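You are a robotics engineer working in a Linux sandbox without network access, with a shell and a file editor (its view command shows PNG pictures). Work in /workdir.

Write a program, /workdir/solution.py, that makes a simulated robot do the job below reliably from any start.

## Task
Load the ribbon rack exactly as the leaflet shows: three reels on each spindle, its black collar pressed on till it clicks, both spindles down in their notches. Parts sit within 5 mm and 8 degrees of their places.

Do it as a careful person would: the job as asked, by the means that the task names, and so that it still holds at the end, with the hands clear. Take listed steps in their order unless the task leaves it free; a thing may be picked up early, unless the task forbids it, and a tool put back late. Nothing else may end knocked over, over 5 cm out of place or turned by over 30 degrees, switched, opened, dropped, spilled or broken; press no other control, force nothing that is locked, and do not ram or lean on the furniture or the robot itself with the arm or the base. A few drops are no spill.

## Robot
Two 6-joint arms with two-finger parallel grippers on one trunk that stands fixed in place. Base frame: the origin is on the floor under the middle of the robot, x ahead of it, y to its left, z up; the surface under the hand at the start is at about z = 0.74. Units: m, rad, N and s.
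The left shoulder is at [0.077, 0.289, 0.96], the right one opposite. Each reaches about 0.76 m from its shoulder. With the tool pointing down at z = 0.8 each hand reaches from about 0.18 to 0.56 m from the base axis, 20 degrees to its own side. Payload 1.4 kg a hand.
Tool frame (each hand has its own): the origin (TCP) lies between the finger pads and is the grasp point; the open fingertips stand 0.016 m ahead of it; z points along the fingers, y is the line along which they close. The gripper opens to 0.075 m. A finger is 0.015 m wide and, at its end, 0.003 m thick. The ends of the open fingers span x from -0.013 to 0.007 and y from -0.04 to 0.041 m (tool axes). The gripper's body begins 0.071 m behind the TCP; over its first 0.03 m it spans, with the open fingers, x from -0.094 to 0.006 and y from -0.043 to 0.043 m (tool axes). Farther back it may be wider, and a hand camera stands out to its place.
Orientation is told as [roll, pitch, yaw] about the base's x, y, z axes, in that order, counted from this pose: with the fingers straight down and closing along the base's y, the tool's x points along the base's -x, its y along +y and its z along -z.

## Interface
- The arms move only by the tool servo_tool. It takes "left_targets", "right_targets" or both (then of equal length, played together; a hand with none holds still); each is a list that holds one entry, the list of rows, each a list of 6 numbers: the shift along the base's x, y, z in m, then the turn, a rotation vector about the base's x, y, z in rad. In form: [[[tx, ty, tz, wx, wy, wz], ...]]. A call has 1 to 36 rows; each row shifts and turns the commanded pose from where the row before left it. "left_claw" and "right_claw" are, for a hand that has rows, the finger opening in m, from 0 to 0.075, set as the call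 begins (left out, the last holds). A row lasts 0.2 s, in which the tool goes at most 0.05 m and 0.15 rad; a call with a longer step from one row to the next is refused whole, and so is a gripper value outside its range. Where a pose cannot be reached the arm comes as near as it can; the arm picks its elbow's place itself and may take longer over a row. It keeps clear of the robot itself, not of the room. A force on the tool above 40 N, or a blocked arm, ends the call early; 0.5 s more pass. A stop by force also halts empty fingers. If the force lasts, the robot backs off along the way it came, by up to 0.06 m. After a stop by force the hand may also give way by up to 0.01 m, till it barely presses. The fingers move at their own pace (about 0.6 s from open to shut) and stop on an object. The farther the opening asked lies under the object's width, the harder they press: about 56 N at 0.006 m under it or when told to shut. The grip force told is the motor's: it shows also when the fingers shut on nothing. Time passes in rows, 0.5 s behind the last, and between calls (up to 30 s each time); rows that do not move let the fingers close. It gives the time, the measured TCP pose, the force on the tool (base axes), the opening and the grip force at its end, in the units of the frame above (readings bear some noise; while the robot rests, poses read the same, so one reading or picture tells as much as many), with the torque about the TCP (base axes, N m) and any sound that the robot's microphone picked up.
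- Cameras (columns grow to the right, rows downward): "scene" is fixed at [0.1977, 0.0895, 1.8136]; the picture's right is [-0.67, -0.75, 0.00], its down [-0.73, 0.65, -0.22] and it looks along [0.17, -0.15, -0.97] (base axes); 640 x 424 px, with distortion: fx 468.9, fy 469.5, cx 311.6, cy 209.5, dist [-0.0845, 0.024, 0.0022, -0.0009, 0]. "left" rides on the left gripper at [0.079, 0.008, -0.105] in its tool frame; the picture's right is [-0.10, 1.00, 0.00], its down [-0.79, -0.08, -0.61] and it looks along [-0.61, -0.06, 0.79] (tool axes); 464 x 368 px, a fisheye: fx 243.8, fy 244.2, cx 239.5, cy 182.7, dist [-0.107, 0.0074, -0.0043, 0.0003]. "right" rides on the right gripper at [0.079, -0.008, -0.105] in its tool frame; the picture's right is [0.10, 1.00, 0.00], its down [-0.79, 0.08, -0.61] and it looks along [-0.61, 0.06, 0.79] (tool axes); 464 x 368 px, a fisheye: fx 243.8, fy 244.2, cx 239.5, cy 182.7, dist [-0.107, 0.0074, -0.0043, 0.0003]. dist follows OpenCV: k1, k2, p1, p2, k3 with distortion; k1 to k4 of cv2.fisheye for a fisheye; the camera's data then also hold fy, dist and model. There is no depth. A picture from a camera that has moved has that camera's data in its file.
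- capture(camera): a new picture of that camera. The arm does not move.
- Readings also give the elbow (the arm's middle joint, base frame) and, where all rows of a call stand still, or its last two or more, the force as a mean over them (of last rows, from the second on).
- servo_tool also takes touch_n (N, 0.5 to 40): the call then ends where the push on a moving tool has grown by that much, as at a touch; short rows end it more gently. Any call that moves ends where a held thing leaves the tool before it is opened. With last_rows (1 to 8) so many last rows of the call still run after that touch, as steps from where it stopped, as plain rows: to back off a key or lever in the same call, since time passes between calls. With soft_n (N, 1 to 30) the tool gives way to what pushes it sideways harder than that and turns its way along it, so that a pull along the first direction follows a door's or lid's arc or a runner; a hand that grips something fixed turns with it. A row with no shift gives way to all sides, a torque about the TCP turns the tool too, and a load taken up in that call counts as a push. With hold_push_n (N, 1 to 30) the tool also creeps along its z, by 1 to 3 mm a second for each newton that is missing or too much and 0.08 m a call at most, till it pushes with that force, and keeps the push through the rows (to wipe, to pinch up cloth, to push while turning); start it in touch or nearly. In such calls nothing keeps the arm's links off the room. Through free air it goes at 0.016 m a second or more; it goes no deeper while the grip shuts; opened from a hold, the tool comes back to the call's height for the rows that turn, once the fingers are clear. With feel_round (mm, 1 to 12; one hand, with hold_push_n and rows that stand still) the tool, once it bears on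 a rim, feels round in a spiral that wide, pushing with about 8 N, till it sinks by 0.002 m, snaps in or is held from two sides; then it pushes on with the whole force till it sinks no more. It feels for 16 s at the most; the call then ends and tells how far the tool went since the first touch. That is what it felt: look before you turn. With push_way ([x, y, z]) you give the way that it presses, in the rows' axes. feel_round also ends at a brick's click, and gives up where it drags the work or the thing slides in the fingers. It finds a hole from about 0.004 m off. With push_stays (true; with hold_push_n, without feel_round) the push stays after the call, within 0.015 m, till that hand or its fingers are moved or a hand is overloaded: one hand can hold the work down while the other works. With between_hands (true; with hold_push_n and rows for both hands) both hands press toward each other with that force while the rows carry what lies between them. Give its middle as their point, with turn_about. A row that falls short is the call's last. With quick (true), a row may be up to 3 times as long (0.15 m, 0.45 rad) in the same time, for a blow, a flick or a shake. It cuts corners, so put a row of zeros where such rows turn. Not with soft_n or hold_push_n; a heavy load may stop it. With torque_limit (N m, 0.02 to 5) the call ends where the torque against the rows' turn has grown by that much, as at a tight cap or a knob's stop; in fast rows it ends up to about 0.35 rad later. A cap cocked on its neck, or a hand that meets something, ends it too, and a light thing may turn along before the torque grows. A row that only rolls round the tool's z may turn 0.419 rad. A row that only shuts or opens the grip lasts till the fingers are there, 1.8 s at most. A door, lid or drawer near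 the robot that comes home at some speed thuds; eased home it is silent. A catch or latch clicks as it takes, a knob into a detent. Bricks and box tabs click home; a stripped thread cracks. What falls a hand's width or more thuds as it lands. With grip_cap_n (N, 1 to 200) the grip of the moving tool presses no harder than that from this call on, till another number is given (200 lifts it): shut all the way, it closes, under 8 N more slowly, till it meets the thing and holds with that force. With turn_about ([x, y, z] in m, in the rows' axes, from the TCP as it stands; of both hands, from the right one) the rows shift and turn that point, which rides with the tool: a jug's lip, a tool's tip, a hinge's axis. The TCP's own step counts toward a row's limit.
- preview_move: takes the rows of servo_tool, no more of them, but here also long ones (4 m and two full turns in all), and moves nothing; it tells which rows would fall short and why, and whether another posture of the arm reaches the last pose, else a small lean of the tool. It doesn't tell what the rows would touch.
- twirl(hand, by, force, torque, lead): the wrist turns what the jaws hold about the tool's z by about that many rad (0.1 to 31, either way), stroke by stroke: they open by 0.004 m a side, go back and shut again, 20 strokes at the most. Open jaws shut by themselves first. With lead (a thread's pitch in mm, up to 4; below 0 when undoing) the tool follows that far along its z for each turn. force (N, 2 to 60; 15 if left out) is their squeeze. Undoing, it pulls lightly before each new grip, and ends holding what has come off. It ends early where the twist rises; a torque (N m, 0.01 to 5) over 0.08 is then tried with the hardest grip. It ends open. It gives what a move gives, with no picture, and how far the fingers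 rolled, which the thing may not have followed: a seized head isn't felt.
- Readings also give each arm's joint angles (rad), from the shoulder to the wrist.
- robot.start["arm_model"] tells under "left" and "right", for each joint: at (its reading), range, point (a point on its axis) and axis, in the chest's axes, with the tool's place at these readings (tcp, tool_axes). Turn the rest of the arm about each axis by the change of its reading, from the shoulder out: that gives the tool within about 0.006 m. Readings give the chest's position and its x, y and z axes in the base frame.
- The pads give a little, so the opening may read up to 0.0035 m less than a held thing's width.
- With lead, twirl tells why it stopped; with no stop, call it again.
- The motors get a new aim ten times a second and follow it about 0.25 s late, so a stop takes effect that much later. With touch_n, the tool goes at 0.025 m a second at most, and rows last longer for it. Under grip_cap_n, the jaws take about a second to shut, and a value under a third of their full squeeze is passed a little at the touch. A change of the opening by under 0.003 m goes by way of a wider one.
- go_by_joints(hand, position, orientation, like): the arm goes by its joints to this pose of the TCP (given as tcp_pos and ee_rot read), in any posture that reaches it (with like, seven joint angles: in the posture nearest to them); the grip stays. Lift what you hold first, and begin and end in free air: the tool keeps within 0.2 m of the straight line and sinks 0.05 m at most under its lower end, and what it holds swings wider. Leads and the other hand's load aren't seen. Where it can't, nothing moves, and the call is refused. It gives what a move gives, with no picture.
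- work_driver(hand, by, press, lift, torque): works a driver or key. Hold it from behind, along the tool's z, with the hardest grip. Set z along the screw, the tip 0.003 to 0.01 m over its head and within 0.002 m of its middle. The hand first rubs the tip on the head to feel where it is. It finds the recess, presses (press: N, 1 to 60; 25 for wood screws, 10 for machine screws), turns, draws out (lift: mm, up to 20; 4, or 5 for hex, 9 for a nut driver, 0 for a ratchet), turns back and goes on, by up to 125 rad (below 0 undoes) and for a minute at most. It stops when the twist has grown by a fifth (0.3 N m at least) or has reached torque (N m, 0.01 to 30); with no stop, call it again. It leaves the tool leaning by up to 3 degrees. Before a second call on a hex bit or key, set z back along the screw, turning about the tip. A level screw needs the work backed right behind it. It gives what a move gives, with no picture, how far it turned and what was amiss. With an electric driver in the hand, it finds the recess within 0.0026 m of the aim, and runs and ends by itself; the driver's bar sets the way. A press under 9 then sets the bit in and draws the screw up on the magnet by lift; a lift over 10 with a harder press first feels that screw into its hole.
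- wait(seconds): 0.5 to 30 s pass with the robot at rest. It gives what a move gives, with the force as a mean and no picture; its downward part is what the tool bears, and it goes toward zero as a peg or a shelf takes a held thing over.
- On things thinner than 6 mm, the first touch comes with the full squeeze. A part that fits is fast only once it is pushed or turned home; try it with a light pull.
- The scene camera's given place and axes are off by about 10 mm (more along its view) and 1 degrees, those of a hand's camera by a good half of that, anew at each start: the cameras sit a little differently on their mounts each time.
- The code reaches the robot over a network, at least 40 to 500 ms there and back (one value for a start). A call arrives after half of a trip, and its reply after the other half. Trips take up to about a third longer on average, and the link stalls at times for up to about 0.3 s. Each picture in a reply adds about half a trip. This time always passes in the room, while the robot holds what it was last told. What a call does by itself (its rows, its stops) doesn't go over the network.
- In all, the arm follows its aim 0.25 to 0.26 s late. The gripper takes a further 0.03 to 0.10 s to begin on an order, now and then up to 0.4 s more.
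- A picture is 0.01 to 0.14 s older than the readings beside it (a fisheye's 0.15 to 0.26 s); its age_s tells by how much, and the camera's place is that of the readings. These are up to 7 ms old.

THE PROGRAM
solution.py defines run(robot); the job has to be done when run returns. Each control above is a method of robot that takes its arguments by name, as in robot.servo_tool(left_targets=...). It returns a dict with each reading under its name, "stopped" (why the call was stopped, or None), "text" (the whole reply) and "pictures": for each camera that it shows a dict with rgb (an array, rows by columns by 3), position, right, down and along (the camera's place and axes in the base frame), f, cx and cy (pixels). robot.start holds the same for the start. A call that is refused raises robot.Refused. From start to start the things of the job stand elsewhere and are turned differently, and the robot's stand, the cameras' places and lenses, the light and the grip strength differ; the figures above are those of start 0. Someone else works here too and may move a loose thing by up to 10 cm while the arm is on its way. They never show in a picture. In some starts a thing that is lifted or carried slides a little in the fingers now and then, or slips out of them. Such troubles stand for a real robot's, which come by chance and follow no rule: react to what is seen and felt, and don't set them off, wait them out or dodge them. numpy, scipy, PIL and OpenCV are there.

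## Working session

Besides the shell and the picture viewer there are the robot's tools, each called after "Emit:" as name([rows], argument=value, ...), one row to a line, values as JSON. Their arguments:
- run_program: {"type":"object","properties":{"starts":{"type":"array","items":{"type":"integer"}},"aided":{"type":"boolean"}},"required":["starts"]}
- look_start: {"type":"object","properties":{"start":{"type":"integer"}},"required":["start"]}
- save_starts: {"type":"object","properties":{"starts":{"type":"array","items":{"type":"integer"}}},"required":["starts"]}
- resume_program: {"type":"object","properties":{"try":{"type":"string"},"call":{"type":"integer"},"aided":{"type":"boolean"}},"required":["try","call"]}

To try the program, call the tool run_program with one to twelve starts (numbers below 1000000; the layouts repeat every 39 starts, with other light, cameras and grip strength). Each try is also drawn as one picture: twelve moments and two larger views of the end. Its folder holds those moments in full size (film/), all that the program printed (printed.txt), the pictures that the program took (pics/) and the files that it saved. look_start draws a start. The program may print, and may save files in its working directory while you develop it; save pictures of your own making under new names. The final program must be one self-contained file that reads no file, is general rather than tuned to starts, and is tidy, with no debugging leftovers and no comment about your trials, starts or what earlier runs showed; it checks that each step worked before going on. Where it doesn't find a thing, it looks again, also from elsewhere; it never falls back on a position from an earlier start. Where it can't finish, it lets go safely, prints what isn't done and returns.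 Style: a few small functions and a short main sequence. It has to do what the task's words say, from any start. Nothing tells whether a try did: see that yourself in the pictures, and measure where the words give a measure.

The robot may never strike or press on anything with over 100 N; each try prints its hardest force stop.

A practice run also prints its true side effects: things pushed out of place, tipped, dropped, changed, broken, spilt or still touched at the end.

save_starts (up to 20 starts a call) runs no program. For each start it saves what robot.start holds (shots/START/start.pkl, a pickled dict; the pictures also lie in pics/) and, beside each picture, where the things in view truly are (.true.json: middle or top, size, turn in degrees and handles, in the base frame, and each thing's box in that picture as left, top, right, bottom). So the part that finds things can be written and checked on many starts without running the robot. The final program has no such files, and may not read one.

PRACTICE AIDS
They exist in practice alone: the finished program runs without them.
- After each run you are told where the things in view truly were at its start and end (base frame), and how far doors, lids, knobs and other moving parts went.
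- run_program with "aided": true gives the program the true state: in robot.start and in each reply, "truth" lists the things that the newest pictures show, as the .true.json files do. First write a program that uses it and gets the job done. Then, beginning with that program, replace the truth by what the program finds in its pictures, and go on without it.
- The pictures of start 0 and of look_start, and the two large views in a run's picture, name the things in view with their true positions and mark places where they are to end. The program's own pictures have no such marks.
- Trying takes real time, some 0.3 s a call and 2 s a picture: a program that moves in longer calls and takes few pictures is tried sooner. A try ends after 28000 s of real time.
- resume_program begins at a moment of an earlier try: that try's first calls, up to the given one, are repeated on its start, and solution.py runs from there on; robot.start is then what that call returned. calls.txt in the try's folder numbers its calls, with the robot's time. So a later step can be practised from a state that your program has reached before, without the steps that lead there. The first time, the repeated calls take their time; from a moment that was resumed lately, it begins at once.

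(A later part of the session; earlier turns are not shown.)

Emit:
run_program(starts=[175,176,177,178,179,180,181,182,183,184,185,186])

```text
start 175: the program ran to its end; ended at 690 s after 407 calls; force stops 0; side effects: none; picture: runs/034_start175/film.png
truly, at the start (base frame, m): wooden spindle middle [0.278, -0.088, 0.813], turned 144.0 degrees; red ribbon reel middle [0.407, -0.251, 0.76], turned -75.0 degrees; white ribbon reel middle [0.438, 0.098, 0.76], turned 3.0 degrees; green ribbon reel middle [0.431, 0.177, 0.76], turned 154.0 degrees; wooden spindle middle [0.301, -0.326, 0.813], turned -117.0 degrees; blue ribbon reel middle [0.303, -0.17, 0.76], turned 28.0 degrees; yellow ribbon reel middle [0.53, 0.166, 0.76], turned 101.0 degrees; pink ribbon reel middle [0.465, -0.394, 0.751], turned -50.0 degrees; black collar middle [0.262, 0.291, 0.755], turned 40.0 degrees; black collar middle [0.545, -0.13, 0.753], turned -37.0 degrees; ribbon rack middle [0.41, -0.015, 0.796], turned -90.0 degrees; ribbon project board middle [0.39, -0.015, 0.754], turned -90.0 degrees; ribbon leaflet middle [0.729, -0.01, 0.873], turned -92.0 degrees
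truly, at the end (base frame, m): wooden spindle middle [0.371, -0.014, 0.805], turned 0.0 degrees; red ribbon reel middle [0.371, 0.009, 0.804], turned -180.0 degrees; white ribbon reel middle [0.371, -0.014, 0.804], turned -180.0 degrees; green ribbon reel middle [0.37, -0.036, 0.804], turned -180.0 degrees; wooden spindle middle [0.45, -0.014, 0.831], turned 0.0 degrees; blue ribbon reel middle [0.45, 0.009, 0.83], turned 180.0 degrees; yellow ribbon reel middle [0.45, -0.014, 0.83], turned 179.0 degrees; pink ribbon reel middle [0.45, -0.036, 0.83], turned 179.0 degrees; black collar middle [0.45, -0.054, 0.831], turned 180.0 degrees; black collar middle [0.371, -0.054, 0.805], turned -180.0 degrees

start 176: the program ran to its end; ended at 560 s after 365 calls; force stops 0; side effects: none; picture: runs/034_start176/film.png
truly, at the start (base frame, m): wooden spindle middle [0.609, 0.327, 0.804], turned -93.0 degrees; red ribbon reel middle [0.617, -0.225, 0.751], turned 7.0 degrees; white ribbon reel middle [0.489, 0.405, 0.76], turned 171.0 degrees; green ribbon reel middle [0.36, 0.408, 0.76], turned 77.0 degrees; wooden spindle middle [0.57, -0.142, 0.813], turned -10.0 degrees; blue ribbon reel middle [0.335, -0.092, 0.76], turned -15.0 degrees; yellow ribbon reel middle [0.506, 0.318, 0.76], turned 61.0 degrees; pink ribbon reel middle [0.478, -0.119, 0.76], turned 133.0 degrees; black collar middle [0.433, 0.309, 0.755], turned -173.0 degrees; black collar middle [0.302, 0.146, 0.755], turned 30.0 degrees; ribbon rack middle [0.46, 0.085, 0.796], turned -90.0 degrees; ribbon project board middle [0.44, 0.085, 0.754], turned -90.0 degrees
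truly, at the end (base frame, m): wooden spindle middle [0.42, 0.086, 0.805], turned 180.0 degrees; red ribbon reel middle [0.421, 0.109, 0.804], turned 180.0 degrees; white ribbon reel middle [0.42, 0.086, 0.804], turned 0.0 degrees; green ribbon reel middle [0.42, 0.064, 0.804], turned 0.0 degrees; wooden spindle middle [0.5, 0.086, 0.831], turned 0.0 degrees; blue ribbon reel middle [0.5, 0.108, 0.83], turned -1.0 degrees; yellow ribbon reel middle [0.5, 0.086, 0.83], turned -1.0 degrees; pink ribbon reel middle [0.5, 0.063, 0.83], turned 180.0 degrees; black collar middle [0.42, 0.046, 0.805], turned 180.0 degrees; black collar middle [0.5, 0.045, 0.831], turned 0.0 degrees
Setback: the red part is not where it was.

start 177: the program ran to its end; ended at 802 s after 443 calls; force stops 0; side effects: none; picture: runs/034_start177/film.png
truly, at the start (base frame, m): wooden spindle middle [0.425, 0.217, 0.813], turned -32.0 degrees; red ribbon reel middle [0.504, -0.213, 0.76], turned -46.0 degrees; white ribbon reel middle [0.355, 0.381, 0.759], turned -73.0 degrees; green ribbon reel middle [0.297, 0.272, 0.76], turned -174.0 degrees; wooden spindle middle [0.567, -0.057, 0.813], turned -174.0 degrees; blue ribbon reel middle [0.412, -0.269, 0.76], turned 116.0 degrees; yellow ribbon reel middle [0.479, 0.34, 0.76], turned -62.0 degrees; pink ribbon reel middle [0.588, -0.144, 0.76], turned 88.0 degrees; black collar middle [0.535, 0.155, 0.755], turned -173.0 degrees; black collar middle [0.283, -0.198, 0.752], turned -177.0 degrees; ribbon rack middle [0.46, 0.035, 0.796], turned -90.0 degrees; ribbon project board middle [0.44, 0.035, 0.754], turned -90.0 degrees
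truly, at the end (base frame, m): wooden spindle middle [0.5, 0.035, 0.831], turned 180.0 degrees; red ribbon reel middle [0.42, 0.059, 0.804], turned 180.0 degrees; white ribbon reel middle [0.421, 0.035, 0.804], turned 178.0 degrees; green ribbon reel middle [0.42, 0.013, 0.804], turned 0.0 degrees; wooden spindle middle [0.421, 0.036, 0.805], turned 0.0 degrees; blue ribbon reel middle [0.499, 0.058, 0.83], turned 0.0 degrees; yellow ribbon reel middle [0.499, 0.036, 0.83], turned 0.0 degrees; pink ribbon reel middle [0.499, 0.013, 0.83], turned -1.0 degrees; black collar middle [0.5, -0.005, 0.831], turned 0.0 degrees; black collar middle [0.421, -0.004, 0.805], turned 0.0 degrees

start 178: the program ran to its end; ended at 832 s after 455 calls; force stops 0; side effects: none; picture: runs/034_start178/film.png
truly, at the start (base frame, m): wooden spindle middle [0.551, 0.285, 0.813], turned 25.0 degrees; red ribbon reel middle [0.501, -0.312, 0.751], turned -126.0 degrees; white ribbon reel middle [0.637, 0.221, 0.76], turned -96.0 degrees; green ribbon reel middle [0.482, 0.405, 0.76], turned -54.0 degrees; wooden spindle middle [0.359, 0.027, 0.813], turned 112.0 degrees; blue ribbon reel middle [0.369, -0.227, 0.76], turned 148.0 degrees; yellow ribbon reel middle [0.358, 0.342, 0.76], turned -98.0 degrees; pink ribbon reel middle [0.632, -0.049, 0.76], turned -26.0 degrees; black collar middle [0.434, 0.21, 0.755], turned 59.0 degrees; black collar middle [0.388, -0.121, 0.755], turned 7.0 degrees; ribbon rack middle [0.51, 0.085, 0.796], turned -90.0 degrees; ribbon project board middle [0.49, 0.085, 0.754], turned -90.0 degrees
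truly, at the end (base frame, m): wooden spindle middle [0.47, 0.085, 0.805], turned 0.0 degrees; red ribbon reel middle [0.47, 0.108, 0.804], turned 180.0 degrees; white ribbon reel middle [0.47, 0.086, 0.804], turned 180.0 degrees; green ribbon reel middle [0.469, 0.063, 0.804], turned 180.0 degrees; wooden spindle middle [0.549, 0.087, 0.831], turned 0.0 degrees; blue ribbon reel middle [0.549, 0.109, 0.83], turned 0.0 degrees; yellow ribbon reel middle [0.55, 0.087, 0.83], turned 0.0 degrees; pink ribbon reel middle [0.549, 0.065, 0.83], turned -180.0 degrees; black collar middle [0.47, 0.045, 0.805], turned 0.0 degrees; black collar middle [0.549, 0.046, 0.831], turned 180.0 degrees
Setback: the spindle part lies otherwise than planned.

start 179: the program ran to its end; ended at 588 s after 369 calls; force stops 0; side effects: none; picture: runs/034_start179/film.png
truly, at the start (base frame, m): wooden spindle middle [0.646, -0.135, 0.804], turned -89.0 degrees; red ribbon reel middle [0.606, -0.333, 0.76], turned -52.0 degrees; white ribbon reel middle [0.57, 0.221, 0.76], turned -84.0 degrees; green ribbon reel middle [0.463, 0.262, 0.76], turned 86.0 degrees; wooden spindle middle [0.453, -0.309, 0.813], turned -29.0 degrees; blue ribbon reel middle [0.349, -0.246, 0.76], turned 116.0 degrees; yellow ribbon reel middle [0.527, 0.135, 0.76], turned 16.0 degrees; pink ribbon reel middle [0.522, -0.461, 0.751], turned -34.0 degrees; black collar middle [0.665, 0.192, 0.746], turned -82.0 degrees; black collar middle [0.569, -0.247, 0.755], turned 177.0 degrees; ribbon rack middle [0.51, -0.065, 0.796], turned -90.0 degrees; ribbon project board middle [0.49, -0.065, 0.754], turned -90.0 degrees
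truly, at the end (base frame, m): wooden spindle middle [0.55, -0.065, 0.831], turned -180.0 degrees; red ribbon reel middle [0.469, -0.042, 0.804], turned -180.0 degrees; white ribbon reel middle [0.469, -0.065, 0.804], turned -180.0 degrees; green ribbon reel middle [0.47, -0.088, 0.804], turned 0.0 degrees; wooden spindle middle [0.469, -0.065, 0.805], turned -180.0 degrees; blue ribbon reel middle [0.55, -0.042, 0.83], turned 0.0 degrees; yellow ribbon reel middle [0.55, -0.065, 0.83], turned -180.0 degrees; pink ribbon reel middle [0.55, -0.087, 0.83], turned 180.0 degrees; black collar middle [0.55, -0.105, 0.831], turned 0.0 degrees; black collar middle [0.469, -0.105, 0.805], turned 0.0 degrees

start 180: the program ran to its end; ended at 669 s after 313 calls; force stops 0; side effects: none; picture: runs/034_start180/film.png
truly, at the start (base frame, m): wooden spindle middle [0.356, -0.119, 0.814], turned -94.0 degrees; red ribbon reel middle [0.463, -0.214, 0.76], turned -132.0 degrees; white ribbon reel middle [0.304, 0.244, 0.76], turned 171.0 degrees; green ribbon reel middle [0.219, 0.013, 0.76], turned 137.0 degrees; wooden spindle middle [0.342, -0.325, 0.804], turned -32.0 degrees; blue ribbon reel middle [0.21, -0.237, 0.76], turned 149.0 degrees; yellow ribbon reel middle [0.438, 0.171, 0.76], turned -8.0 degrees; pink ribbon reel middle [0.472, -0.12, 0.76], turned -43.0 degrees; black collar middle [0.221, 0.353, 0.755], turned 110.0 degrees; black collar middle [0.225, -0.334, 0.746], turned 166.0 degrees; ribbon rack middle [0.36, 0.035, 0.796], turned -90.0 degrees; ribbon project board middle [0.34, 0.035, 0.754], turned -90.0 degrees; ribbon leaflet middle [0.658, 0.033, 0.873], turned -91.0 degrees
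truly, at the end (base frame, m): wooden spindle middle [0.32, 0.034, 0.805], turned 0.0 degrees; red ribbon reel middle [0.32, 0.056, 0.804], turned 0.0 degrees; white ribbon reel middle [0.32, 0.033, 0.804], turned 0.0 degrees; green ribbon reel middle [0.32, 0.011, 0.804], turned 0.0 degrees; wooden spindle middle [0.4, 0.035, 0.831], turned 180.0 degrees; blue ribbon reel middle [0.4, 0.058, 0.83], turned 0.0 degrees; yellow ribbon reel middle [0.4, 0.035, 0.83], turned 0.0 degrees; pink ribbon reel middle [0.401, 0.012, 0.83], turned 180.0 degrees; black collar middle [0.4, -0.005, 0.831], turned 180.0 degrees; black collar middle [0.32, -0.006, 0.805], turned 0.0 degrees

start 181: the program ran to its end; ended at 868 s after 353 calls; force stops 0; side effects: none; picture: runs/034_start181/film.png
truly, at the start (base frame, m): wooden spindle middle [0.213, 0.099, 0.813], turned -64.0 degrees; red ribbon reel middle [0.256, -0.412, 0.758], turned -65.0 degrees; white ribbon reel middle [0.238, 0.219, 0.76], turned -4.0 degrees; green ribbon reel middle [0.349, 0.19, 0.76], turned 8.0 degrees; wooden spindle middle [0.454, -0.275, 0.813], turned -156.0 degrees; blue ribbon reel middle [0.385, -0.337, 0.76], turned 162.0 degrees; yellow ribbon reel middle [0.42, 0.042, 0.76], turned -105.0 degrees; pink ribbon reel middle [0.211, -0.092, 0.76], turned 109.0 degrees; black collar middle [0.287, 0.122, 0.755], turned -19.0 degrees; black collar middle [0.501, -0.027, 0.751], turned -69.0 degrees; ribbon rack middle [0.36, -0.065, 0.796], turned -90.0 degrees; ribbon project board middle [0.34, -0.065, 0.754], turned -90.0 degrees; ribbon leaflet middle [0.644, -0.016, 0.873], turned -87.0 degrees
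truly, at the end (base frame, m): wooden spindle middle [0.4, -0.064, 0.831], turned -180.0 degrees; red ribbon reel middle [0.32, -0.041, 0.804], turned 180.0 degrees; white ribbon reel middle [0.32, -0.064, 0.804], turned 180.0 degrees; green ribbon reel middle [0.32, -0.087, 0.804], turned 0.0 degrees; wooden spindle middle [0.32, -0.064, 0.805], turned 0.0 degrees; blue ribbon reel middle [0.4, -0.041, 0.83], turned 0.0 degrees; yellow ribbon reel middle [0.4, -0.064, 0.83], turned 0.0 degrees; pink ribbon reel middle [0.4, -0.086, 0.83], turned 0.0 degrees; black collar middle [0.4, -0.104, 0.831], turned -180.0 degrees; black collar middle [0.32, -0.104, 0.805], turned 180.0 degrees

start 182: the program ran to its end; ended at 682 s after 342 calls; force stops 0; side effects: none; picture: runs/034_start182/film.png
truly, at the start (base frame, m): wooden spindle middle [0.23, 0.02, 0.813], turned -35.0 degrees; red ribbon reel middle [0.339, -0.16, 0.76], turned 63.0 degrees; white ribbon reel middle [0.333, 0.418, 0.76], turned -19.0 degrees; green ribbon reel middle [0.331, 0.32, 0.76], turned 2.0 degrees; wooden spindle middle [0.387, -0.075, 0.813], turned 25.0 degrees; blue ribbon reel middle [0.468, -0.082, 0.76], turned 141.0 degrees; yellow ribbon reel middle [0.487, 0.198, 0.76], turned 105.0 degrees; pink ribbon reel middle [0.222, -0.231, 0.76], turned -79.0 degrees; black collar middle [0.26, 0.421, 0.755], turned -40.0 degrees; black collar middle [0.225, -0.077, 0.755], turned 170.0 degrees; ribbon rack middle [0.36, 0.085, 0.796], turned -90.0 degrees; ribbon project board middle [0.34, 0.085, 0.754], turned -90.0 degrees; ribbon leaflet middle [0.663, 0.152, 0.873], turned -93.0 degrees
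truly, at the end (base frame, m): wooden spindle middle [0.4, 0.085, 0.831], turned 180.0 degrees; red ribbon reel middle [0.319, 0.107, 0.804], turned -180.0 degrees; white ribbon reel middle [0.32, 0.083, 0.804], turned 0.0 degrees; green ribbon reel middle [0.32, 0.061, 0.804], turned -180.0 degrees; wooden spindle middle [0.319, 0.084, 0.805], turned -180.0 degrees; blue ribbon reel middle [0.4, 0.107, 0.83], turned 0.0 degrees; yellow ribbon reel middle [0.4, 0.084, 0.83], turned 180.0 degrees; pink ribbon reel middle [0.4, 0.061, 0.83], turned 180.0 degrees; black collar middle [0.4, 0.044, 0.831], turned 0.0 degrees; black collar middle [0.319, 0.044, 0.805], turned 0.0 degrees; ribbon rack middle [0.36, 0.085, 0.796], turned -90.0 degrees
Setback: the collar part is not where it was.
Setback: the collar part is not where it was.
Setback: the collar part is not where it was.

start 183: the program ran to its end; ended at 671 s after 322 calls; force stops 0; side effects: none; picture: runs/034_start183/film.png
truly, at the start (base frame, m): wooden spindle middle [0.53, 0.012, 0.813], turned 95.0 degrees; red ribbon reel middle [0.281, -0.346, 0.76], turned 57.0 degrees; white ribbon reel middle [0.368, 0.238, 0.76], turned 100.0 degrees; green ribbon reel middle [0.348, 0.384, 0.751], turned 87.0 degrees; wooden spindle middle [0.255, 0.141, 0.813], turned 164.0 degrees; blue ribbon reel middle [0.41, -0.322, 0.76], turned -25.0 degrees; yellow ribbon reel middle [0.255, 0.217, 0.76], turned -154.0 degrees; pink ribbon reel middle [0.563, -0.363, 0.756], turned -9.0 degrees; black collar middle [0.273, -0.14, 0.755], turned -70.0 degrees; black collar middle [0.522, -0.177, 0.755], turned 77.0 degrees; ribbon rack middle [0.41, -0.015, 0.796], turned -90.0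 degrees; ribbon project board middle [0.39, -0.015, 0.754], turned -90.0 degrees
truly, at the end (base frame, m): wooden spindle middle [0.37, -0.016, 0.805], turned 0.0 degrees; red ribbon reel middle [0.37, 0.007, 0.804], turned 0.0 degrees; white ribbon reel middle [0.37, -0.016, 0.804], turned 0.0 degrees; green ribbon reel middle [0.37, -0.039, 0.804], turned -180.0 degrees; wooden spindle middle [0.45, -0.015, 0.831], turned 0.0 degrees; blue ribbon reel middle [0.45, 0.008, 0.83], turned -180.0 degrees; yellow ribbon reel middle [0.449, -0.016, 0.83], turned 0.0 degrees; pink ribbon reel middle [0.45, -0.038, 0.83], turned -180.0 degrees; black collar middle [0.37, -0.056, 0.805], turned -180.0 degrees; black collar middle [0.45, -0.055, 0.831], turned 180.0 degrees

start 184: the program ran to its end; ended at 489 s after 315 calls; force stops 0; side effects: none; picture: runs/034_start184/film.png
truly, at the start (base frame, m): wooden spindle middle [0.313, 0.106, 0.813], turned -90.0 degrees; red ribbon reel middle [0.417, -0.253, 0.76], turned 36.0 degrees; white ribbon reel middle [0.324, 0.32, 0.76], turned -70.0 degrees; green ribbon reel middle [0.441, 0.299, 0.76], turned -50.0 degrees; wooden spindle middle [0.319, -0.07, 0.813], turned -11.0 degrees; blue ribbon reel middle [0.484, -0.112, 0.76], turned -178.0 degrees; yellow ribbon reel middle [0.54, 0.378, 0.76], turned -73.0 degrees; pink ribbon reel middle [0.567, -0.031, 0.76], turned -112.0 degrees; black collar middle [0.301, 0.033, 0.755], turned 103.0 degrees; black collar middle [0.498, -0.262, 0.752], turned 77.0 degrees; ribbon rack middle [0.46, 0.085, 0.796], turned -90.0 degrees; ribbon project board middle [0.44, 0.085, 0.754], turned -90.0 degrees
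truly, at the end (base frame, m): wooden spindle middle [0.501, 0.085, 0.831], turned 0.0 degrees; red ribbon reel middle [0.42, 0.107, 0.804], turned -180.0 degrees; white ribbon reel middle [0.421, 0.083, 0.804], turned 0.0 degrees; green ribbon reel middle [0.421, 0.061, 0.804], turned -180.0 degrees; wooden spindle middle [0.421, 0.084, 0.805], turned -180.0 degrees; blue ribbon reel middle [0.501, 0.108, 0.83], turned 0.0 degrees; yellow ribbon reel middle [0.5, 0.084, 0.83], turned 0.0 degrees; pink ribbon reel middle [0.5, 0.062, 0.83], turned 0.0 degrees; black collar middle [0.421, 0.044, 0.805], turned 0.0 degrees; black collar middle [0.501, 0.045, 0.831], turned 0.0 degrees
Setback: the white part is not where it was.

start 185: the program ran to its end; ended at 723 s after 350 calls; force stops 0; side effects: none; picture: runs/034_start185/film.png
truly, at the start (base frame, m): wooden spindle middle [0.255, 0.381, 0.804], turned 91.0 degrees; red ribbon reel middle [0.227, -0.114, 0.76], turned -160.0 degrees; white ribbon reel middle [0.467, 0.161, 0.76], turned 121.0 degrees; green ribbon reel middle [0.205, 0.057, 0.76], turned 141.0 degrees; wooden spindle middle [0.496, -0.057, 0.804], turned 65.0 degrees; blue ribbon reel middle [0.446, -0.141, 0.76], turned -105.0 degrees; yellow ribbon reel middle [0.336, 0.35, 0.76], turned 137.0 degrees; pink ribbon reel middle [0.511, -0.278, 0.756], turned 151.0 degrees; black collar middle [0.222, 0.222, 0.755], turned -166.0 degrees; black collar middle [0.234, -0.271, 0.755], turned -164.0 degrees; ribbon rack middle [0.36, 0.035, 0.796], turned -90.0 degrees; ribbon project board middle [0.34, 0.035, 0.754], turned -90.0 degrees
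truly, at the end (base frame, m): wooden spindle middle [0.4, 0.035, 0.831], turned -180.0 degrees; red ribbon reel middle [0.321, 0.059, 0.804], turned 0.0 degrees; white ribbon reel middle [0.321, 0.036, 0.804], turned 1.0 degrees; green ribbon reel middle [0.321, 0.013, 0.804], turned -180.0 degrees; wooden spindle middle [0.321, 0.036, 0.805], turned 180.0 degrees; blue ribbon reel middle [0.4, 0.058, 0.83], turned 0.0 degrees; yellow ribbon reel middle [0.4, 0.035, 0.83], turned -180.0 degrees; pink ribbon reel middle [0.4, 0.013, 0.83], turned 0.0 degrees; black collar middle [0.4, -0.005, 0.831], turned 0.0 degrees; black collar middle [0.321, -0.004, 0.805], turned 0.0 degrees
Setback: the yellow part is not where it was.

start 186: the program ran to its end; ended at 760 s after 356 calls; force stops 0; side effects: none; picture: runs/034_start186/film.png
truly, at the start (base frame, m): wooden spindle middle [0.378, 0.355, 0.813], turned -84.0 degrees; red ribbon reel middle [0.454, -0.172, 0.76], turned 151.0 degrees; white ribbon reel middle [0.201, 0.136, 0.76], turned -55.0 degrees; green ribbon reel middle [0.286, 0.355, 0.76], turned 116.0 degrees; wooden spindle middle [0.419, -0.089, 0.813], turned -135.0 degrees; blue ribbon reel middle [0.432, -0.28, 0.756], turned -118.0 degrees; yellow ribbon reel middle [0.474, 0.344, 0.76], turned -132.0 degrees; pink ribbon reel middle [0.277, -0.265, 0.758], turned 2.0 degrees; black collar middle [0.218, 0.261, 0.755], turned 14.0 degrees; black collar middle [0.234, -0.19, 0.755], turned -133.0 degrees; ribbon rack middle [0.36, 0.085, 0.796], turned -90.0 degrees; ribbon project board middle [0.34, 0.085, 0.754], turned -90.0 degrees
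truly, at the end (base frame, m): wooden spindle middle [0.399, 0.086, 0.831], turned 0.0 degrees; red ribbon reel middle [0.32, 0.109, 0.804], turned 0.0 degrees; white ribbon reel middle [0.32, 0.086, 0.804], turned -180.0 degrees; green ribbon reel middle [0.32, 0.063, 0.804], turned -180.0 degrees; wooden spindle middle [0.32, 0.086, 0.805], turned 0.0 degrees; blue ribbon reel middle [0.399, 0.109, 0.83], turned 0.0 degrees; yellow ribbon reel middle [0.399, 0.085, 0.83], turned 0.0 degrees; pink ribbon reel middle [0.4, 0.063, 0.83], turned 180.0 degrees; black collar middle [0.399, 0.046, 0.831], turned 0.0 degrees; black collar middle [0.32, 0.046, 0.805], turned 0.0 degrees; ribbon rack middle [0.36, 0.085, 0.796], turned -90.0 degrees
Setback: the white part lies otherwise than planned.
Setback: the white part is not where it was.
Setback: the collar part cannot be left there as it is held.
```

```bash
cd /workdir && md5sum solution.py && cp solution.py bak/solution_final_034.py && ls runs/034_start175 && for d in runs/034_*; do echo "== $d"; cat $d/printed.txt; done; head -c 1500 runs/034_start175/calls.txt; echo; grep -c -i click runs/034_*/calls.txt
```

```text
909956953c3d1014f07a1420a6850398  solution.py
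calls.txt
film
film.png
pics
printed.txt
solution.py
== runs/034_start175
== runs/034_start176
Setback: the red part is not where it was.
== runs/034_start177
== runs/034_start178
Setback: the spindle part lies otherwise than planned.
== runs/034_start179
== runs/034_start180
== runs/034_start181
== runs/034_start182
Setback: the collar part is not where it was.
Setback: the collar part is not where it was.
Setback: the collar part is not where it was.
== runs/034_start183
== runs/034_start184
Setback: the white part is not where it was.
== runs/034_start185
Setback: the yellow part is not where it was.
== runs/034_start186
Setback: the white part lies otherwise than planned.
Setback: the white part is not where it was.
Setback: the collar part cannot be left there as it is held.
1 6.8 s servo_tool
2 9.3 s servo_tool
3 9.4 s capture
4 12.8 s servo_tool
5 12.9 s capture
6 16.0 s servo_tool
7 16.1 s capture
8 19.4 s servo_tool
9 19.5 s capture
10 24.2 s servo_tool
11 27.1 s servo_tool
12 27.2 s capture
13 30.8 s servo_tool
14 30.9 s capture
15 33.8 s servo_tool
16 33.9 s capture
17 37.1 s servo_tool
18 37.2 s capture
19 56.1 s servo_tool
20 56.2 s capture
21 58.4 s servo_tool
22 58.5 s capture
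23 60.6 s servo_tool
24 62.4 s servo_tool
25 63.6 s servo_tool
26 67.8 s servo_tool
27 67.9 s capture
28 69.4 s servo_tool
29 70.4 s servo_tool
30 71.2 s servo_tool
31 72.4 s servo_tool
32 73.8 s servo_tool
33 74.6 s servo_tool
34 74.7 s capture
35 76.0 s servo_tool
36 76.8 s servo_tool
37 77.6 s servo_tool
38 78.4 s servo_tool
39 79.2 s servo_tool
40 80.0 s servo_tool
41 81.2 s servo_tool
42 82.2 s servo_tool
43 83.2 s servo_tool
44 84.2 s servo_tool
45 85.8 s servo_tool
46 85.9 s capture
47 91.0 s servo_tool
48 91.2 s capture
49 93.3 s servo_tool
50 93.4 s capture
51 95.2 s servo_tool
52 96.6 s servo_tool
53 97.8 s servo_tool
54 101.6 s servo_tool
55 101.7 s capture
56 103.1 s servo_tool
57 104.1 s servo_tool
58 105.7 s servo_tool
59 106.7 s servo_tool
60 107.9 s servo_tool
61 109.2 s servo_tool
62 110.4 s servo_tool
63 111.4 s servo_tool
64 112.4 s servo_tool
65 114.0 s servo_tool
66 114.1 s capture
67 142.7 s servo_tool
68 147.3 s servo_tool
69 147.4 s capture
70 149.4 s servo_tool
71 149.5 s capture
72 151.4 s servo_tool
73 152.8 s servo_tool
74 154.0 s servo
runs/034_start175/calls.txt:0
runs/034_start176/calls.txt:0
runs/034_start177/calls.txt:0
runs/034_start178/calls.txt:0
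runs/034_start179/calls.txt:0
runs/034_start180/calls.txt:0
runs/034_start181/calls.txt:0
runs/034_start182/calls.txt:0
runs/034_start183/calls.txt:0
runs/034_start184/calls.txt:0
runs/034_start185/calls.txt:0
runs/034_start186/calls.txt:0
```

```bash
cd /workdir && sed -n 420,860p solution.py
```

```text
def subdivided(corners, spacing):
    return np.vstack([np.linspace(a, b, int(norm(b - a) / spacing) + 1, endpoint=False)
                      for a, b in zip(corners, corners[1:])] + [corners[-1]])


def finger_edges(opening, side):
    """The two edges of a finger that the hand's camera sees against the background."""
    far = np.insert(FAR_EDGE, 1, side * opening / 2, axis=1)
    ridge = np.c_[np.full(len(RIDGE), 0.006), side * (opening / 2 + RIDGE[:, 0]), RIDGE[:, 1]]
    return far, ridge


def mask_gripper(view, opening):
    """Rule out the pixels that show the gripper. The view is in the tool frame."""
    def rule_out(outline):
        pixels = [view.project(subdivided(outline, 0.005)).round().astype(np.int32)]
        cv2.fillPoly(view.usable, pixels, 0)
        cv2.polylines(view.usable, pixels, True, 0, 6)

    rule_out(np.array([(0.006, y, -0.057) for y in (-0.07, 0.07)] + [(0.006, y, -0.12) for y in (0.07, -0.07)]))
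    view.with_fingers = view.usable.copy()
    for side in (-1, 1):
        far, ridge = finger_edges(opening, side)
        rule_out(np.vstack([ridge[::-1], far, (0.006, side * opening / 2, -0.06)]))


def true_mount(pictures, mount):
    """The camera's pose on its hand, from how the open fingers look in these pictures."""
    view = View(dict(pictures[0], rgb=np.max([picture['rgb'] for picture in pictures], axis=0)))
    view.pose, marks = mount, []
    for side in (-1, 1):
        far, ridge = finger_edges(WIDE_OPEN, side)
        marks += [line_marks(a, b, Z - X, BRIGHTER, 0.002) for a, b in zip(far[:5], far[1:6])]
        marks += [line_marks(a, b, side * Y, BRIGHTER, 0.002) for a, b in zip(ridge, ridge[1:])]
    marks = np.vstack(marks)
    shifts = mesh(*[np.linspace(-0.016, 0.016, 17)] * 3)
    grey = np.log(cv2.GaussianBlur(view.rgb.mean(2), (0, 0), 1.5) + 10)
    outside, inside = (sample(grey, view.project(marks[:, 0] + reach * marks[:, 2] + shifts[:, None]))
                       for reach in (0.002, -0.002))
    shift = shifts[np.clip(outside - inside, -0.8, 0.8).sum(1).argmax()]
    fingers, hits, total = fit([view], lambda _, frame: placed_marks(frame, marks), pose(shift),
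                               np.eye(4), [0.005] * 3 + [0.004] * 3, (6, 3, 2))
    return inverse(fingers) @ mount if hits > 0.5 * total else mount


def gripper_balls(opening):
    """Balls (x, y, z, radius) that stand for the gripper and its camera."""
    balls = [(*place, 0.018) for place in mesh(np.linspace(-0.08, -0.008, 4), [-0.029, 0, 0.029], [-0.083])]
    balls += [(-0.044, 0, -0.12, 0.05), (-0.044, 0, -0.17, 0.045),
              (0.02, 0, -0.125, 0.02), (0.05, 0, -0.12, 0.02), (0.079, 0, -0.106, 0.024)]
    for z in (0.016, 0.009, 0, -0.01, -0.02, -0.032, -0.044, -0.056):
        far = np.interp(-z, -FAR_EDGE[1:, 1] - 0.001, FAR_EDGE[1:, 0])
        thickness = np.interp(-z, -RIDGE[:, 1], RIDGE[:, 0])
        balls += [(x, side * (opening / 2 + out), z, 0) for side in (-1, 1) for out in (0, thickness)
                  for x in np.linspace(far, 0.006, 2 + int((0.006 - far) / 0.012))]
    return np.array(balls)



# ---------------------------------------------------------------- the parts

# Each shape is a pile of cylinders (low, high, radius) on the part's z axis.
SHAPES = {'spindle': [(0, 0.0193, 0.004), (0.0193, 0.0289, 0.0158), (0.0289, 0.0971, 0.005), (0.0971, 0.127, 0.004)],
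          'reel': [(0, 0.022, 0.0269)],
          'collar': [(0, 0.0115, 0.01585)]}
RIBBON = 0.0011, 0.0209, 0.02435                 # what is wound between a reel's two flanges
SOLIDS = {kind: [cylinder(*piece) for piece in shape] for kind, shape in SHAPES.items()}
CORES = dict(SOLIDS, reel=[cylinder(*RIBBON), cylinder(0, RIBBON[0], 0.0269), cylinder(RIBBON[1], 0.0218, 0.0269)])
# Colours against the mat's, in logarithms: red over green, blue over green, brightness.
TINTS = {'red': (1.18, 0.08, -0.6), 'white': (0.07, -0.06, 0.4), 'green': (-0.65, -0.42, -0.6),
         'blue': (-0.33, 0.5, -0.4), 'yellow': (0.26, -1.08, -0.1), 'pink': (0.52, 0.19, 0.1),
         'collar': (0.06, 0, -0.95), 'spindle': (0.3, -0.39, -0.45)}


def flank_marks(low, high, radius, eye, cue=ANY_CHANGE):
    """The two straight outlines of a cylinder."""
    turns = np.arctan2(eye[1], eye[0]) + np.arccos(min(radius / norm(eye[:2]), 1)) * np.array([-1, 1])
    return [line_marks(out * radius + low * Z, out * radius + high * Z, out, cue, 0.0025)
            for out in np.c_[np.cos(turns), np.sin(turns), [0, 0]]]


def reel_marks(name, eye):
    """A reel shows where ribbon and flanges meet, and the bore and label on its nearer face."""
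    red, blue, _ = np.subtract(TINTS['white'], TINTS[name])
    paler = unit(np.array([red, 0, blue]) - (red + blue) / 3)
    marks, rim = flank_marks(*RIBBON, eye, paler), SHAPES['reel'][0][2]
    for level, outward in zip(RIBBON, (-1, 1)):
        beyond = (eye[2] - level) * outward
        border = circle_marks(level, rim, -paler) if beyond > 0 else circle_marks(level, RIBBON[2], paler)
        facing = border[:, 2] @ eye > rim
        marks.append(border[facing])
        face = level + 0.0009 * outward
        if beyond > 0.2 * norm(eye[:2]):
            rings = [(0.0054, BRIGHTER), (0.009, -paler - BRIGHTER / 2), (0.0243, paler + BRIGHTER / 2)]
            marks += [circle_marks(face, *ring) for ring in rings[:1 if name == 'white' else 3]]
        if name == 'white':
            marks.append(circle_marks(face if beyond > 0 else level, rim, ANY_CHANGE)[facing != (beyond > 0)])
    return marks


def outline_marks(part, eye):
    """The edges that a part may show to an eye, both in the part's frame."""
    if part.kind == 'reel':
        return np.vstack(reel_marks(part.name, eye))
    marks = []
    for low, high, radius in SHAPES[part.kind]:
        marks += flank_marks(low, high, radius, eye)
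        marks += [circle_marks(height, radius, ANY_CHANGE) for height in (low, high)]
        marks += [circle_marks(height, 0.0041, BRIGHTER) for height in (low, high) if part.kind == 'collar']
    return np.vstack(marks)


class Part:
    """A spindle, reel or collar. A spindle carries its load along."""

    def __init__(self, name):
        self.name, self.pose, self.load = name, None, []
        self.guesses = []                        # poses to try first when it has to be sought
        self.kind = name if name in SHAPES else 'reel'
        self.height = SHAPES[self.kind][-1][1]
        self.footing = 0 if name == 'spindle' else SHAPES[self.kind][0][2]   # the radius that it lies on

    def middle(self, frame):
        return apply(frame, self.height / 2 * Z)

    def seat(self, index):
        """The height on a spindle of the foot of this part of its load."""
        return SHAPES['spindle'][1][1] + 0.0005 + index * SHAPES['reel'][0][1] + 0.0015 * (index == 3)

    def on_its_side(self):
        """The pose in which it lies along x: on its rim, or a bare spindle on its flange and tip."""
        if self.kind == 'spindle' and not self.load:
            return pose(0.0184 * Z, 96.7 * DEG * Y)
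        return pose((self.load or [self])[0].footing * Z, 90 * DEG * Y)

    def pieces(self, frame):
        """The part and all that is on it, each with its pose."""
        return [(self, frame)] + [(part, frame @ pose(self.seat(k) * Z)) for k, part in enumerate(self.load)]

    def solids(self, frame, shapes=SOLIDS):
        return [solid for part, place in self.pieces(frame) for solid in placed(place, shapes[part.kind])]

    def marks(self, view, frame, solids):
        marks = np.vstack([placed_marks(place, outline_marks(part, apply(inverse(place), view.eye)))
                           for part, place in self.pieces(frame)])
        return marks[view.sees(marks[:, 0], solids + self.solids(frame, CORES))]

    def measure(self, views, solids, guess, shift, tilt, axes=np.eye(4), reaches=(8, 4, 2)):
        """Fit the part to the pictures, from a guess that may be off by such shifts and tilts.

        Gives its pose and the share of its edges that fit; loosely, for a load has play.
        """
        about, spread = axes.copy(), np.r_[np.broadcast_to(shift, 3), np.broadcast_to(tilt, 3)]
        about[:3, 3] = self.middle(guess)
        frame, hits, total = fit(views, lambda view, frame: self.marks(view, frame, solids),
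                                 guess, about, spread, reaches, 1.5 if self.load else 0.8)
        return frame, hits / max(total, 60)

    def balls(self, frame):
        """Balls (x, y, z, radius) that stand for the part."""
        points = [apply(place, ring(12) * radius + height * Z)
                  for part, place in self.pieces(frame) for low, high, radius in SHAPES[part.kind]
                  for height in np.linspace(low, high, 2 + int((high - low) / 0.03))]
        return np.pad(np.vstack(points), ((0, 0), (0, 1)))

# ---------------------------------------------------------------- finding things

CELL = 0.004
AREA = np.arange(-0.26, 0.33, CELL), np.arange(-0.54, 0.54, CELL)


@lru_cache(8)
def tints(view):
    """The picture in the terms of TINTS."""
    spots = GRID_MARKS[::9, 0] + (0.006, 0.006, 0)
    pixels = view.project(spots[view.sees(spots, RACK)])
    mat = sample(view.logs, pixels)[np.argsort(sample(view.blueness, pixels))[len(pixels) // 4:]]
    return (view.logs - np.median(mat, 0)) @ np.float32([[1, 0, 1 / 3], [-1, -1, 1 / 3], [0, 1, 1 / 3]])


def likeness(tint, name):
    return np.exp(-0.5 * (((tint - TINTS[name]) / (0.12, 0.12, 0.4)) ** 2).sum(-1))


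def resting(places, radius):
    """How a disc lies at these places: flat, or aslant from the board's edge to the table."""
    beyond = (places - np.clip(places, -BOARD, BOARD)) * [1, 1, 0]
    out = norm(beyond)[..., None]
    tilt = np.arcsin(np.minimum(-TABLE / (radius + out + 1e-9), 0.6)) * (out > 0) * (out < radius)
    level = np.where(out < radius, -out * np.tan(tilt), TABLE * (out > 0))
    return pose(places * [1, 1, 0] + level * Z, np.cross(Z, unit(beyond)) * tilt)


def presence(views, part, frames):
    """How much the pictures look as if the part had each of these poses, from 0 to 1."""
    if part.load:
        reels = part.pieces(frames)[1:4]
        return np.mean([presence(views, reel, place @ pose(-reel.height / 2 * Z)) for reel, place in reels], 0)
    inner, outer = np.concatenate([
        [ring(8) * reach + height * Z for reach in (0.6 * radius, radius + 0.006)]
        for low, high, radius in SHAPES[part.kind]
        for height in np.linspace(high, low, 1 + int((high - low) / 0.025), endpoint=False)], 1)
    scores = np.zeros((len(views), len(frames)))
    for score, view in zip(scores, views):
        near = view.sees(part.middle(frames))
        pixels = [view.project(apply(frames[near], points)) for points in (inner, outer)]
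        inside, outside = (sample(tints(view), at) for at in pixels)
        seen = sample(view.usable, pixels[0]) * sample(view.usable, pixels[1]) > 0.99
        score[near] = (seen * likeness(inside, part.name) * np.minimum(norm(inside - outside) / 0.3, 1)).mean(1)
    return np.maximum(np.sort(scores, 0)[-2:].mean(0), 0.7 * scores.max(0))


def likely_places(views, part, taken, count):
    """The places where a patch of the part's colour stands out most."""
    places = resting(mesh(*AREA, [0]), 0)[:, :3, 3]
    size, level = {'reel': (0.014, 0.022), 'collar': (0.008, 0.008), 'spindle': (0.005, 0.025)}[part.kind]
    score, weight, points = 0, 20, places.reshape(len(AREA[0]), -1, 3) + level * Z
    for view in views:
        pixels = view.project(points)
        usable, nearness = sample(view.usable, pixels), norm(points - view.eye) ** -4
        patch = likeness(sample(tints(view), pixels), part.name) * usable
        narrow, wide = (cv2.GaussianBlur(patch, (0, 0), k * size / CELL) for k in (1, 2.5))
        score, weight = score + np.maximum(narrow - wide, 0) * nearness, weight + usable * nearness
    score = score / weight
    peaks = np.flatnonzero((score == cv2.dilate(score, np.ones((5, 5)))) & (score > 0.01))
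    peaks = peaks[distances(places[peaks] + 0.01 * Z, taken) > 0]
    return places[peaks[np.argsort(-score.flat[peaks])[:count]]]


def locate(views, part, guess, solids, shift=0.005):
    """Fit a part that no hand holds, rather to a pose in which it rests than to any other.

    Gives the pose and the share of its edges that fit.
    """
    level = (shift, shift, 0.0006), (0.01, 0.01, 0.1)
    frame, share = part.measure(views, solids, guess, *level)
    fits = [(share, frame, share)]
    if frame[2, 3] < 0.012 and frame[2, 2] > 0.7:
        rests = resting(frame[:3, 3] + np.vstack([np.zeros(3), 0.003 * ring(4)]), part.footing)
        kinds = 2 * (rests[:, 2, 2] < 0.999) + (rests[:, 2, 3] <= TABLE)
        for rest in rests[np.unique(kinds, return_index=True)[1]]:
            rest = pose(rest[:3, 3] - frame[:3, 3]) @ pointed(frame, rest[:3, 2])
            rest, share = part.measure(views, solids, rest, *level)
            fits.append((share + 0.04, rest, share))
    _, best, share = max(fits, key=itemgetter(0))
    either_way = part.kind == 'spindle' and not part.load and share < 0.65
    for start in [best, best @ pose(part.height * Z, np.pi * X)] if either_way else [best]:
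        frame, share = part.measure(views, solids, start, 0.004, 0.1)
        fits.append((share - 0.12, frame, share))
    return max(fits, key=itemgetter(0))[1:]


def best_match(views, part, groups, solids):
    """Of these groups of guesses, the pose that the pictures bear out best, or None."""
    def has_room(frames):
        beside = part.middle(frames)[..., None, :] + 0.5 * part.footing * apply(frames * [1, 1, 1, 0], ring(3))
        return distances(beside, solids).min(-1) > (0.002 if part.footing else 0.012)

    guesses = []
    for frames in groups:
        scores = presence(views, part, frames) * has_room(frames)
        guesses.append((scores.max(), frames[scores.argmax()]))
    best, found = 0.27, None
    for score, frame in sorted(guesses, key=itemgetter(0), reverse=True)[:6]:
        if score > 0.12 and best < 0.45:
            middle = part.middle(frame)
            near = [view for view in views if view.sees(middle[None], solids)[0]]
            near = sorted(near, key=lambda view: norm(view.eye - middle))[:3]
            frame = part.measure(near, solids, frame, (0.006, 0.006, 0.002), 0.04, reaches=(14, 8))[0]
            frame, share = locate(near, part, frame, solids)
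            score = share * presence(views, part, frame[None])[0] ** 0.5
            if score > best and has_room(frame):
                best, found = score, frame
    return found


def find_part(views, part, solids):
    """Look for a part in the pictures, upright or on its side, apart from the solids. Gives its pose or None.

    Of a disc on its rim, the face toward the robot counts as the top.
    """
    places = likely_places(views, (part.load or [part])[0], solids, 12 if part.kind == 'spindle' else 8)
    places = np.vstack([places, SOCKETS]) if part.kind == 'spindle' else places
    nearby = mesh(*[np.linspace(-1, 1, 11) * (0.025 if part.kind == 'reel' else 0.015)] * 2, [0])
    found = best_match(views, part, resting(places[:, None] + nearby, part.footing), solids)
    if found is None:
        turns = pose(turn=np.arange(90, 270 if part.footing else 450, 5)[:, None, None] * DEG * Z)
        shifts = pose(mesh(np.arange(0.007 - part.height, 0, 0.012), [-0.005, 0, 0.005], [0]))
        lying = (turns @ shifts @ part.on_its_side()).reshape(-1, 4, 4)
        found = best_match(views, part, resting(places, 0)[:, None] @ lying, solids)
    return found


LEAFLET = np.array([0.134, 0.21, 0.265])         # its top corner, from the middle of its foot


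def leaflet_solid(frame, margin):
    corners = np.array([(0, 1, 0), (1, 1, 1), (2, 1, 0)]) * LEAFLET + (-margin, margin, 0)
    return placed(frame, [hull(np.vstack([corners, corners * [1, -1, 1]]))])


def find_leaflet(views):
    """The pose of the leaflet that stands behind the board."""
    slope, foot = LEAFLET * [1, 0, 1], np.outer(np.linspace(-0.2, 0.2, 17), Y)
    sides = np.array([side * Y for side in (-1, 1) for _ in range(8)])
    edges = sides * LEAFLET + np.outer(np.tile(np.linspace(0.05, 0.6, 8), 2), slope)
    within = np.vstack([foot + 0.04 * slope, edges - 0.012 * sides])
    beside = np.vstack([foot - 0.01 * X, edges + 0.012 * sides])
    return search(views, (within, beside), TABLE, (0.22, 0, 0), (0.08, 0.2, 0.35), 15)

# ---------------------------------------------------------------- the arms

DOWN = pose(turn=np.pi * Y)                      # the tool with its fingers straight down
TOOL_IN_WRIST = DOWN @ pose((0.044, 0, 0.1663))
JOINT_ENDS = np.array([(-2.58, 3.015), (-1.535, 2.058), (0, 3.052), (-1.535, 1.535), (0.04, 3.1), (-2.058, 2.058)])
JOINT_RANGE = JOINT_ENDS + [(0, 0), (0, 0), (0.45, 0), (0, 0), (0.26, -0.26), (0, 0)]   # what a plan may use
JOINT_STIFFNESS = np.array([80, 80, 80, 11, 11, 11])            # N m a radian
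PLAY = 0.00175                                   # of the first joint's gear, either way
# What the robot keeps clear of, in its base frame: its pedestal, mast and shoulders.
BODY = [hull(mesh((-0.2, 0.168), (-0.45, 0.45), (0.79, 0.863))), cylinder(0.8, 1.4, 0.07),
        *(placed(pose((0.06, y, 0)), [cylinder(0.8, 1.06, 0.075)])[0] for y in (-0.3, 0.3))]
# How far a pose may be off its reading, by cause: each joint's offset, four joints' sag,
# a shift of the whole arm, and a shift and turn within the hand.
ERROR_SPREAD = np.r_[[0.04] * 6, [0.05] * 4, [0.015] * 3, [0.002] * 3, [0.01] * 3]


def chain(side, joints):
    """For these joint angles: the tool's pose, and each joint's place and axis."""
    links = [((0.06, 0.3 * side, 0.96), -side * Z, 0), ((0.02, 0, 0), Y, 0),
             ((0, 0, 0.264), Y, 90), ((0.245, 0, 0.06), Y, 90),
             ((0, 0, -0.074), side * X, 90), ((0, 0, 0), side * Z, 0)]
    frame, places, axes = np.eye(4), [], []
    for k, (offset, axis, zero) in enumerate(links):
        frame = frame @ pose(offset, (joints[..., k, None] - zero * DEG) * axis)
        places.append(frame[..., :3, 3])
        axes.append(frame[..., :3, :3] @ axis)
    return frame @ TOOL_IN_WRIST, np.stack(places, -2), np.stack(axes, -2)


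def joint_angles(side, tool):
    """The joint angles for a pose of the tool. Out of reach, the elbow comes out straight."""
    x, y, z = np.moveaxis((tool @ inverse(TOOL_IN_WRIST))[..., :3, 3] - (0.06, 0.3 * side, 0.96), -1, 0)
    heading = np.arctan2(y, x)
    local = pose(turn=-heading[..., None] * Z) @ tool
    pitch = np.arctan2(-local[..., 2, 2], local[..., 0, 2])
    out, up = np.hypot(x, y) - 0.02 - 0.074 * np.cos(pitch), z + 0.074 * np.sin(pitch)
    upper, lower, span = 0.264, np.hypot(0.245, 0.06), np.hypot(out, up)

    def corner(a, b, opposite):
        return np.arccos(np.clip((a * a + b * b - opposite ** 2) / (2 * a * b), -1, 1))

    shoulder = np.arctan2(out, up) - corner(upper, span, lower)
    elbow = np.pi - corner(upper, lower, span) + np.arctan2(0.06, 0.245)
    local = pose(turn=(np.pi / 2 - pitch)[..., None] * Y) @ local
    return np.stack([-side * heading, shoulder, elbow, pitch + np.pi / 2 - shoulder - elbow,
                     np.pi / 2 + side * np.arcsin(np.clip(local[..., 1, 2], -1, 1)),
                     side * np.arctan2(-local[..., 0, 1], -local[..., 0, 0])], -1)


def leeway(joints):
    """How far the nearest joint is from the end of its range."""
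    return np.minimum(joints - JOINT_RANGE[:, 0], JOINT_RANGE[:, 1] - joints).min(-1)


def error_effects(side, joints):
    """The step by which each cause of error moves the tool."""
    tool, places, axes = chain(side, joints)
    turns = np.concatenate([np.cross(axes, tool[..., None, :3, 3] - places), axes], -1)
    hand = apply(tool, (-0.04, 0, -0.11))[..., None, :]
    weights = np.concatenate([places[..., 2:5, :], hand], -2)
    loads = [(np.cross(Z, weights[..., k:, :] - places[..., k + 1, None, :])
              * axes[..., k + 1, None, :]).sum((-1, -2)) for k in range(4)]
    own = tool[..., :3, :3].swapaxes(-1, -2)
    none = np.zeros_like(own)
    rigid = np.block([[none + np.eye(3), none], [own, none], [none, own]])
    return np.concatenate([turns, turns[..., 1:5, :] * np.stack(loads, -1)[..., None], rigid], -2)


class Arm:
    """One arm. It learns from its pictures how its true pose differs from its readings."""

    def __init__(self, cell, name):
        self.cell, self.name, self.side = cell, name, 1 if name == 'left' else -1
        self.mount = inverse(self.reading) @ View(cell.state['pictures'][name]).pose
        self.errors, self.lessons, self.portraits = np.zeros(len(ERROR_SPREAD)), [], []
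        self.aim, self.opening = self.reading, WIDE_OPEN         # as commanded
        self.swing = joint_angles(self.side, self.reading)[0]    # the first joint, behind its gear
        self.held, self.hold = None, np.eye(4)                   # the part in the hand, its pose there
        self.tries = 0                                           # at putting that part down
        self.goal, self.mishaps = self.joints, []
        self.shoulder = apply(inverse(cell.board), (0.06, 0.3 * self.side, MAT_OVER_FLOOR))
        self.easy_place = apply(inverse(cell.board), (0.4, 0.2 * self.side, MAT_OVER_FLOOR))
        self.rest = joint_angles(self.side, pose((0.265, 0.46 * self.side, 1.0)) @ DOWN)
        self.other_arm = hull(mesh((0.1, 0.42), (-0.38 * self.side, -0.6 * self.side), (0.95, 1.3)))

    def sensor(self, name):
        return np.array(self.cell.state[f'{self.name}_{name}'])

    @property
    def reading(self):
        turn = Rotation.from_euler('xyz', self.sensor('ee_rot')).as_rotvec()
        return pose(self.sensor('tcp_pos'), turn) @ DOWN

    @property
    def joints(self):
        return np.r_[self.swing, joint_angles(self.side, self.reading)[1:]]

    @property
    def tool(self):
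        return self.true_pose(self.joints)

    @property
    def lag(self):
        """How far the command is ahead of the tool."""
        return (self.aim - self.reading)[:3, 3] @ self.cell.board[:3, :3]

    @property
    def is_off(self):
        """Whether the tool is farther from its command than friction and weight account for."""
        return (abs(self.lag - 0.007 * Z) > (0.008, 0.008, 0.016)).any() \
            or abs(self.joints - joint_angles(self.side, self.aim)).max() > 0.08

    def true_pose(self, joints):
        error = self.errors @ error_effects(self.side, joints)
        return inverse(self.cell.board) @ moved(chain(self.side, joints)[0], error)

    def solve(self, goals):
        """The joint readings at which the tool truly has these poses."""
        goals = self.cell.board @ goals
        joints = joint_angles(self.side, goals)
        for _ in range(3):
            joints = joint_angles(self.side, moved(goals, -self.errors @ error_effects(self.side, joints)))
        return joints

    def learn(self, camera):
        """Take in where the camera truly is. The newest lesson counts most, stray ones least."""
        self.lessons.append((chain(self.side, self.joints)[0], self.cell.board @ camera))
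        readings, cameras = np.array(self.lessons).swapaxes(0, 1)
        weights = np.repeat([1000., 250], 3) * np.r_[np.ones(len(readings) - 1), 10][:, None]
        errors = step_between(readings, cameras @ inverse(self.mount)) * weights
```

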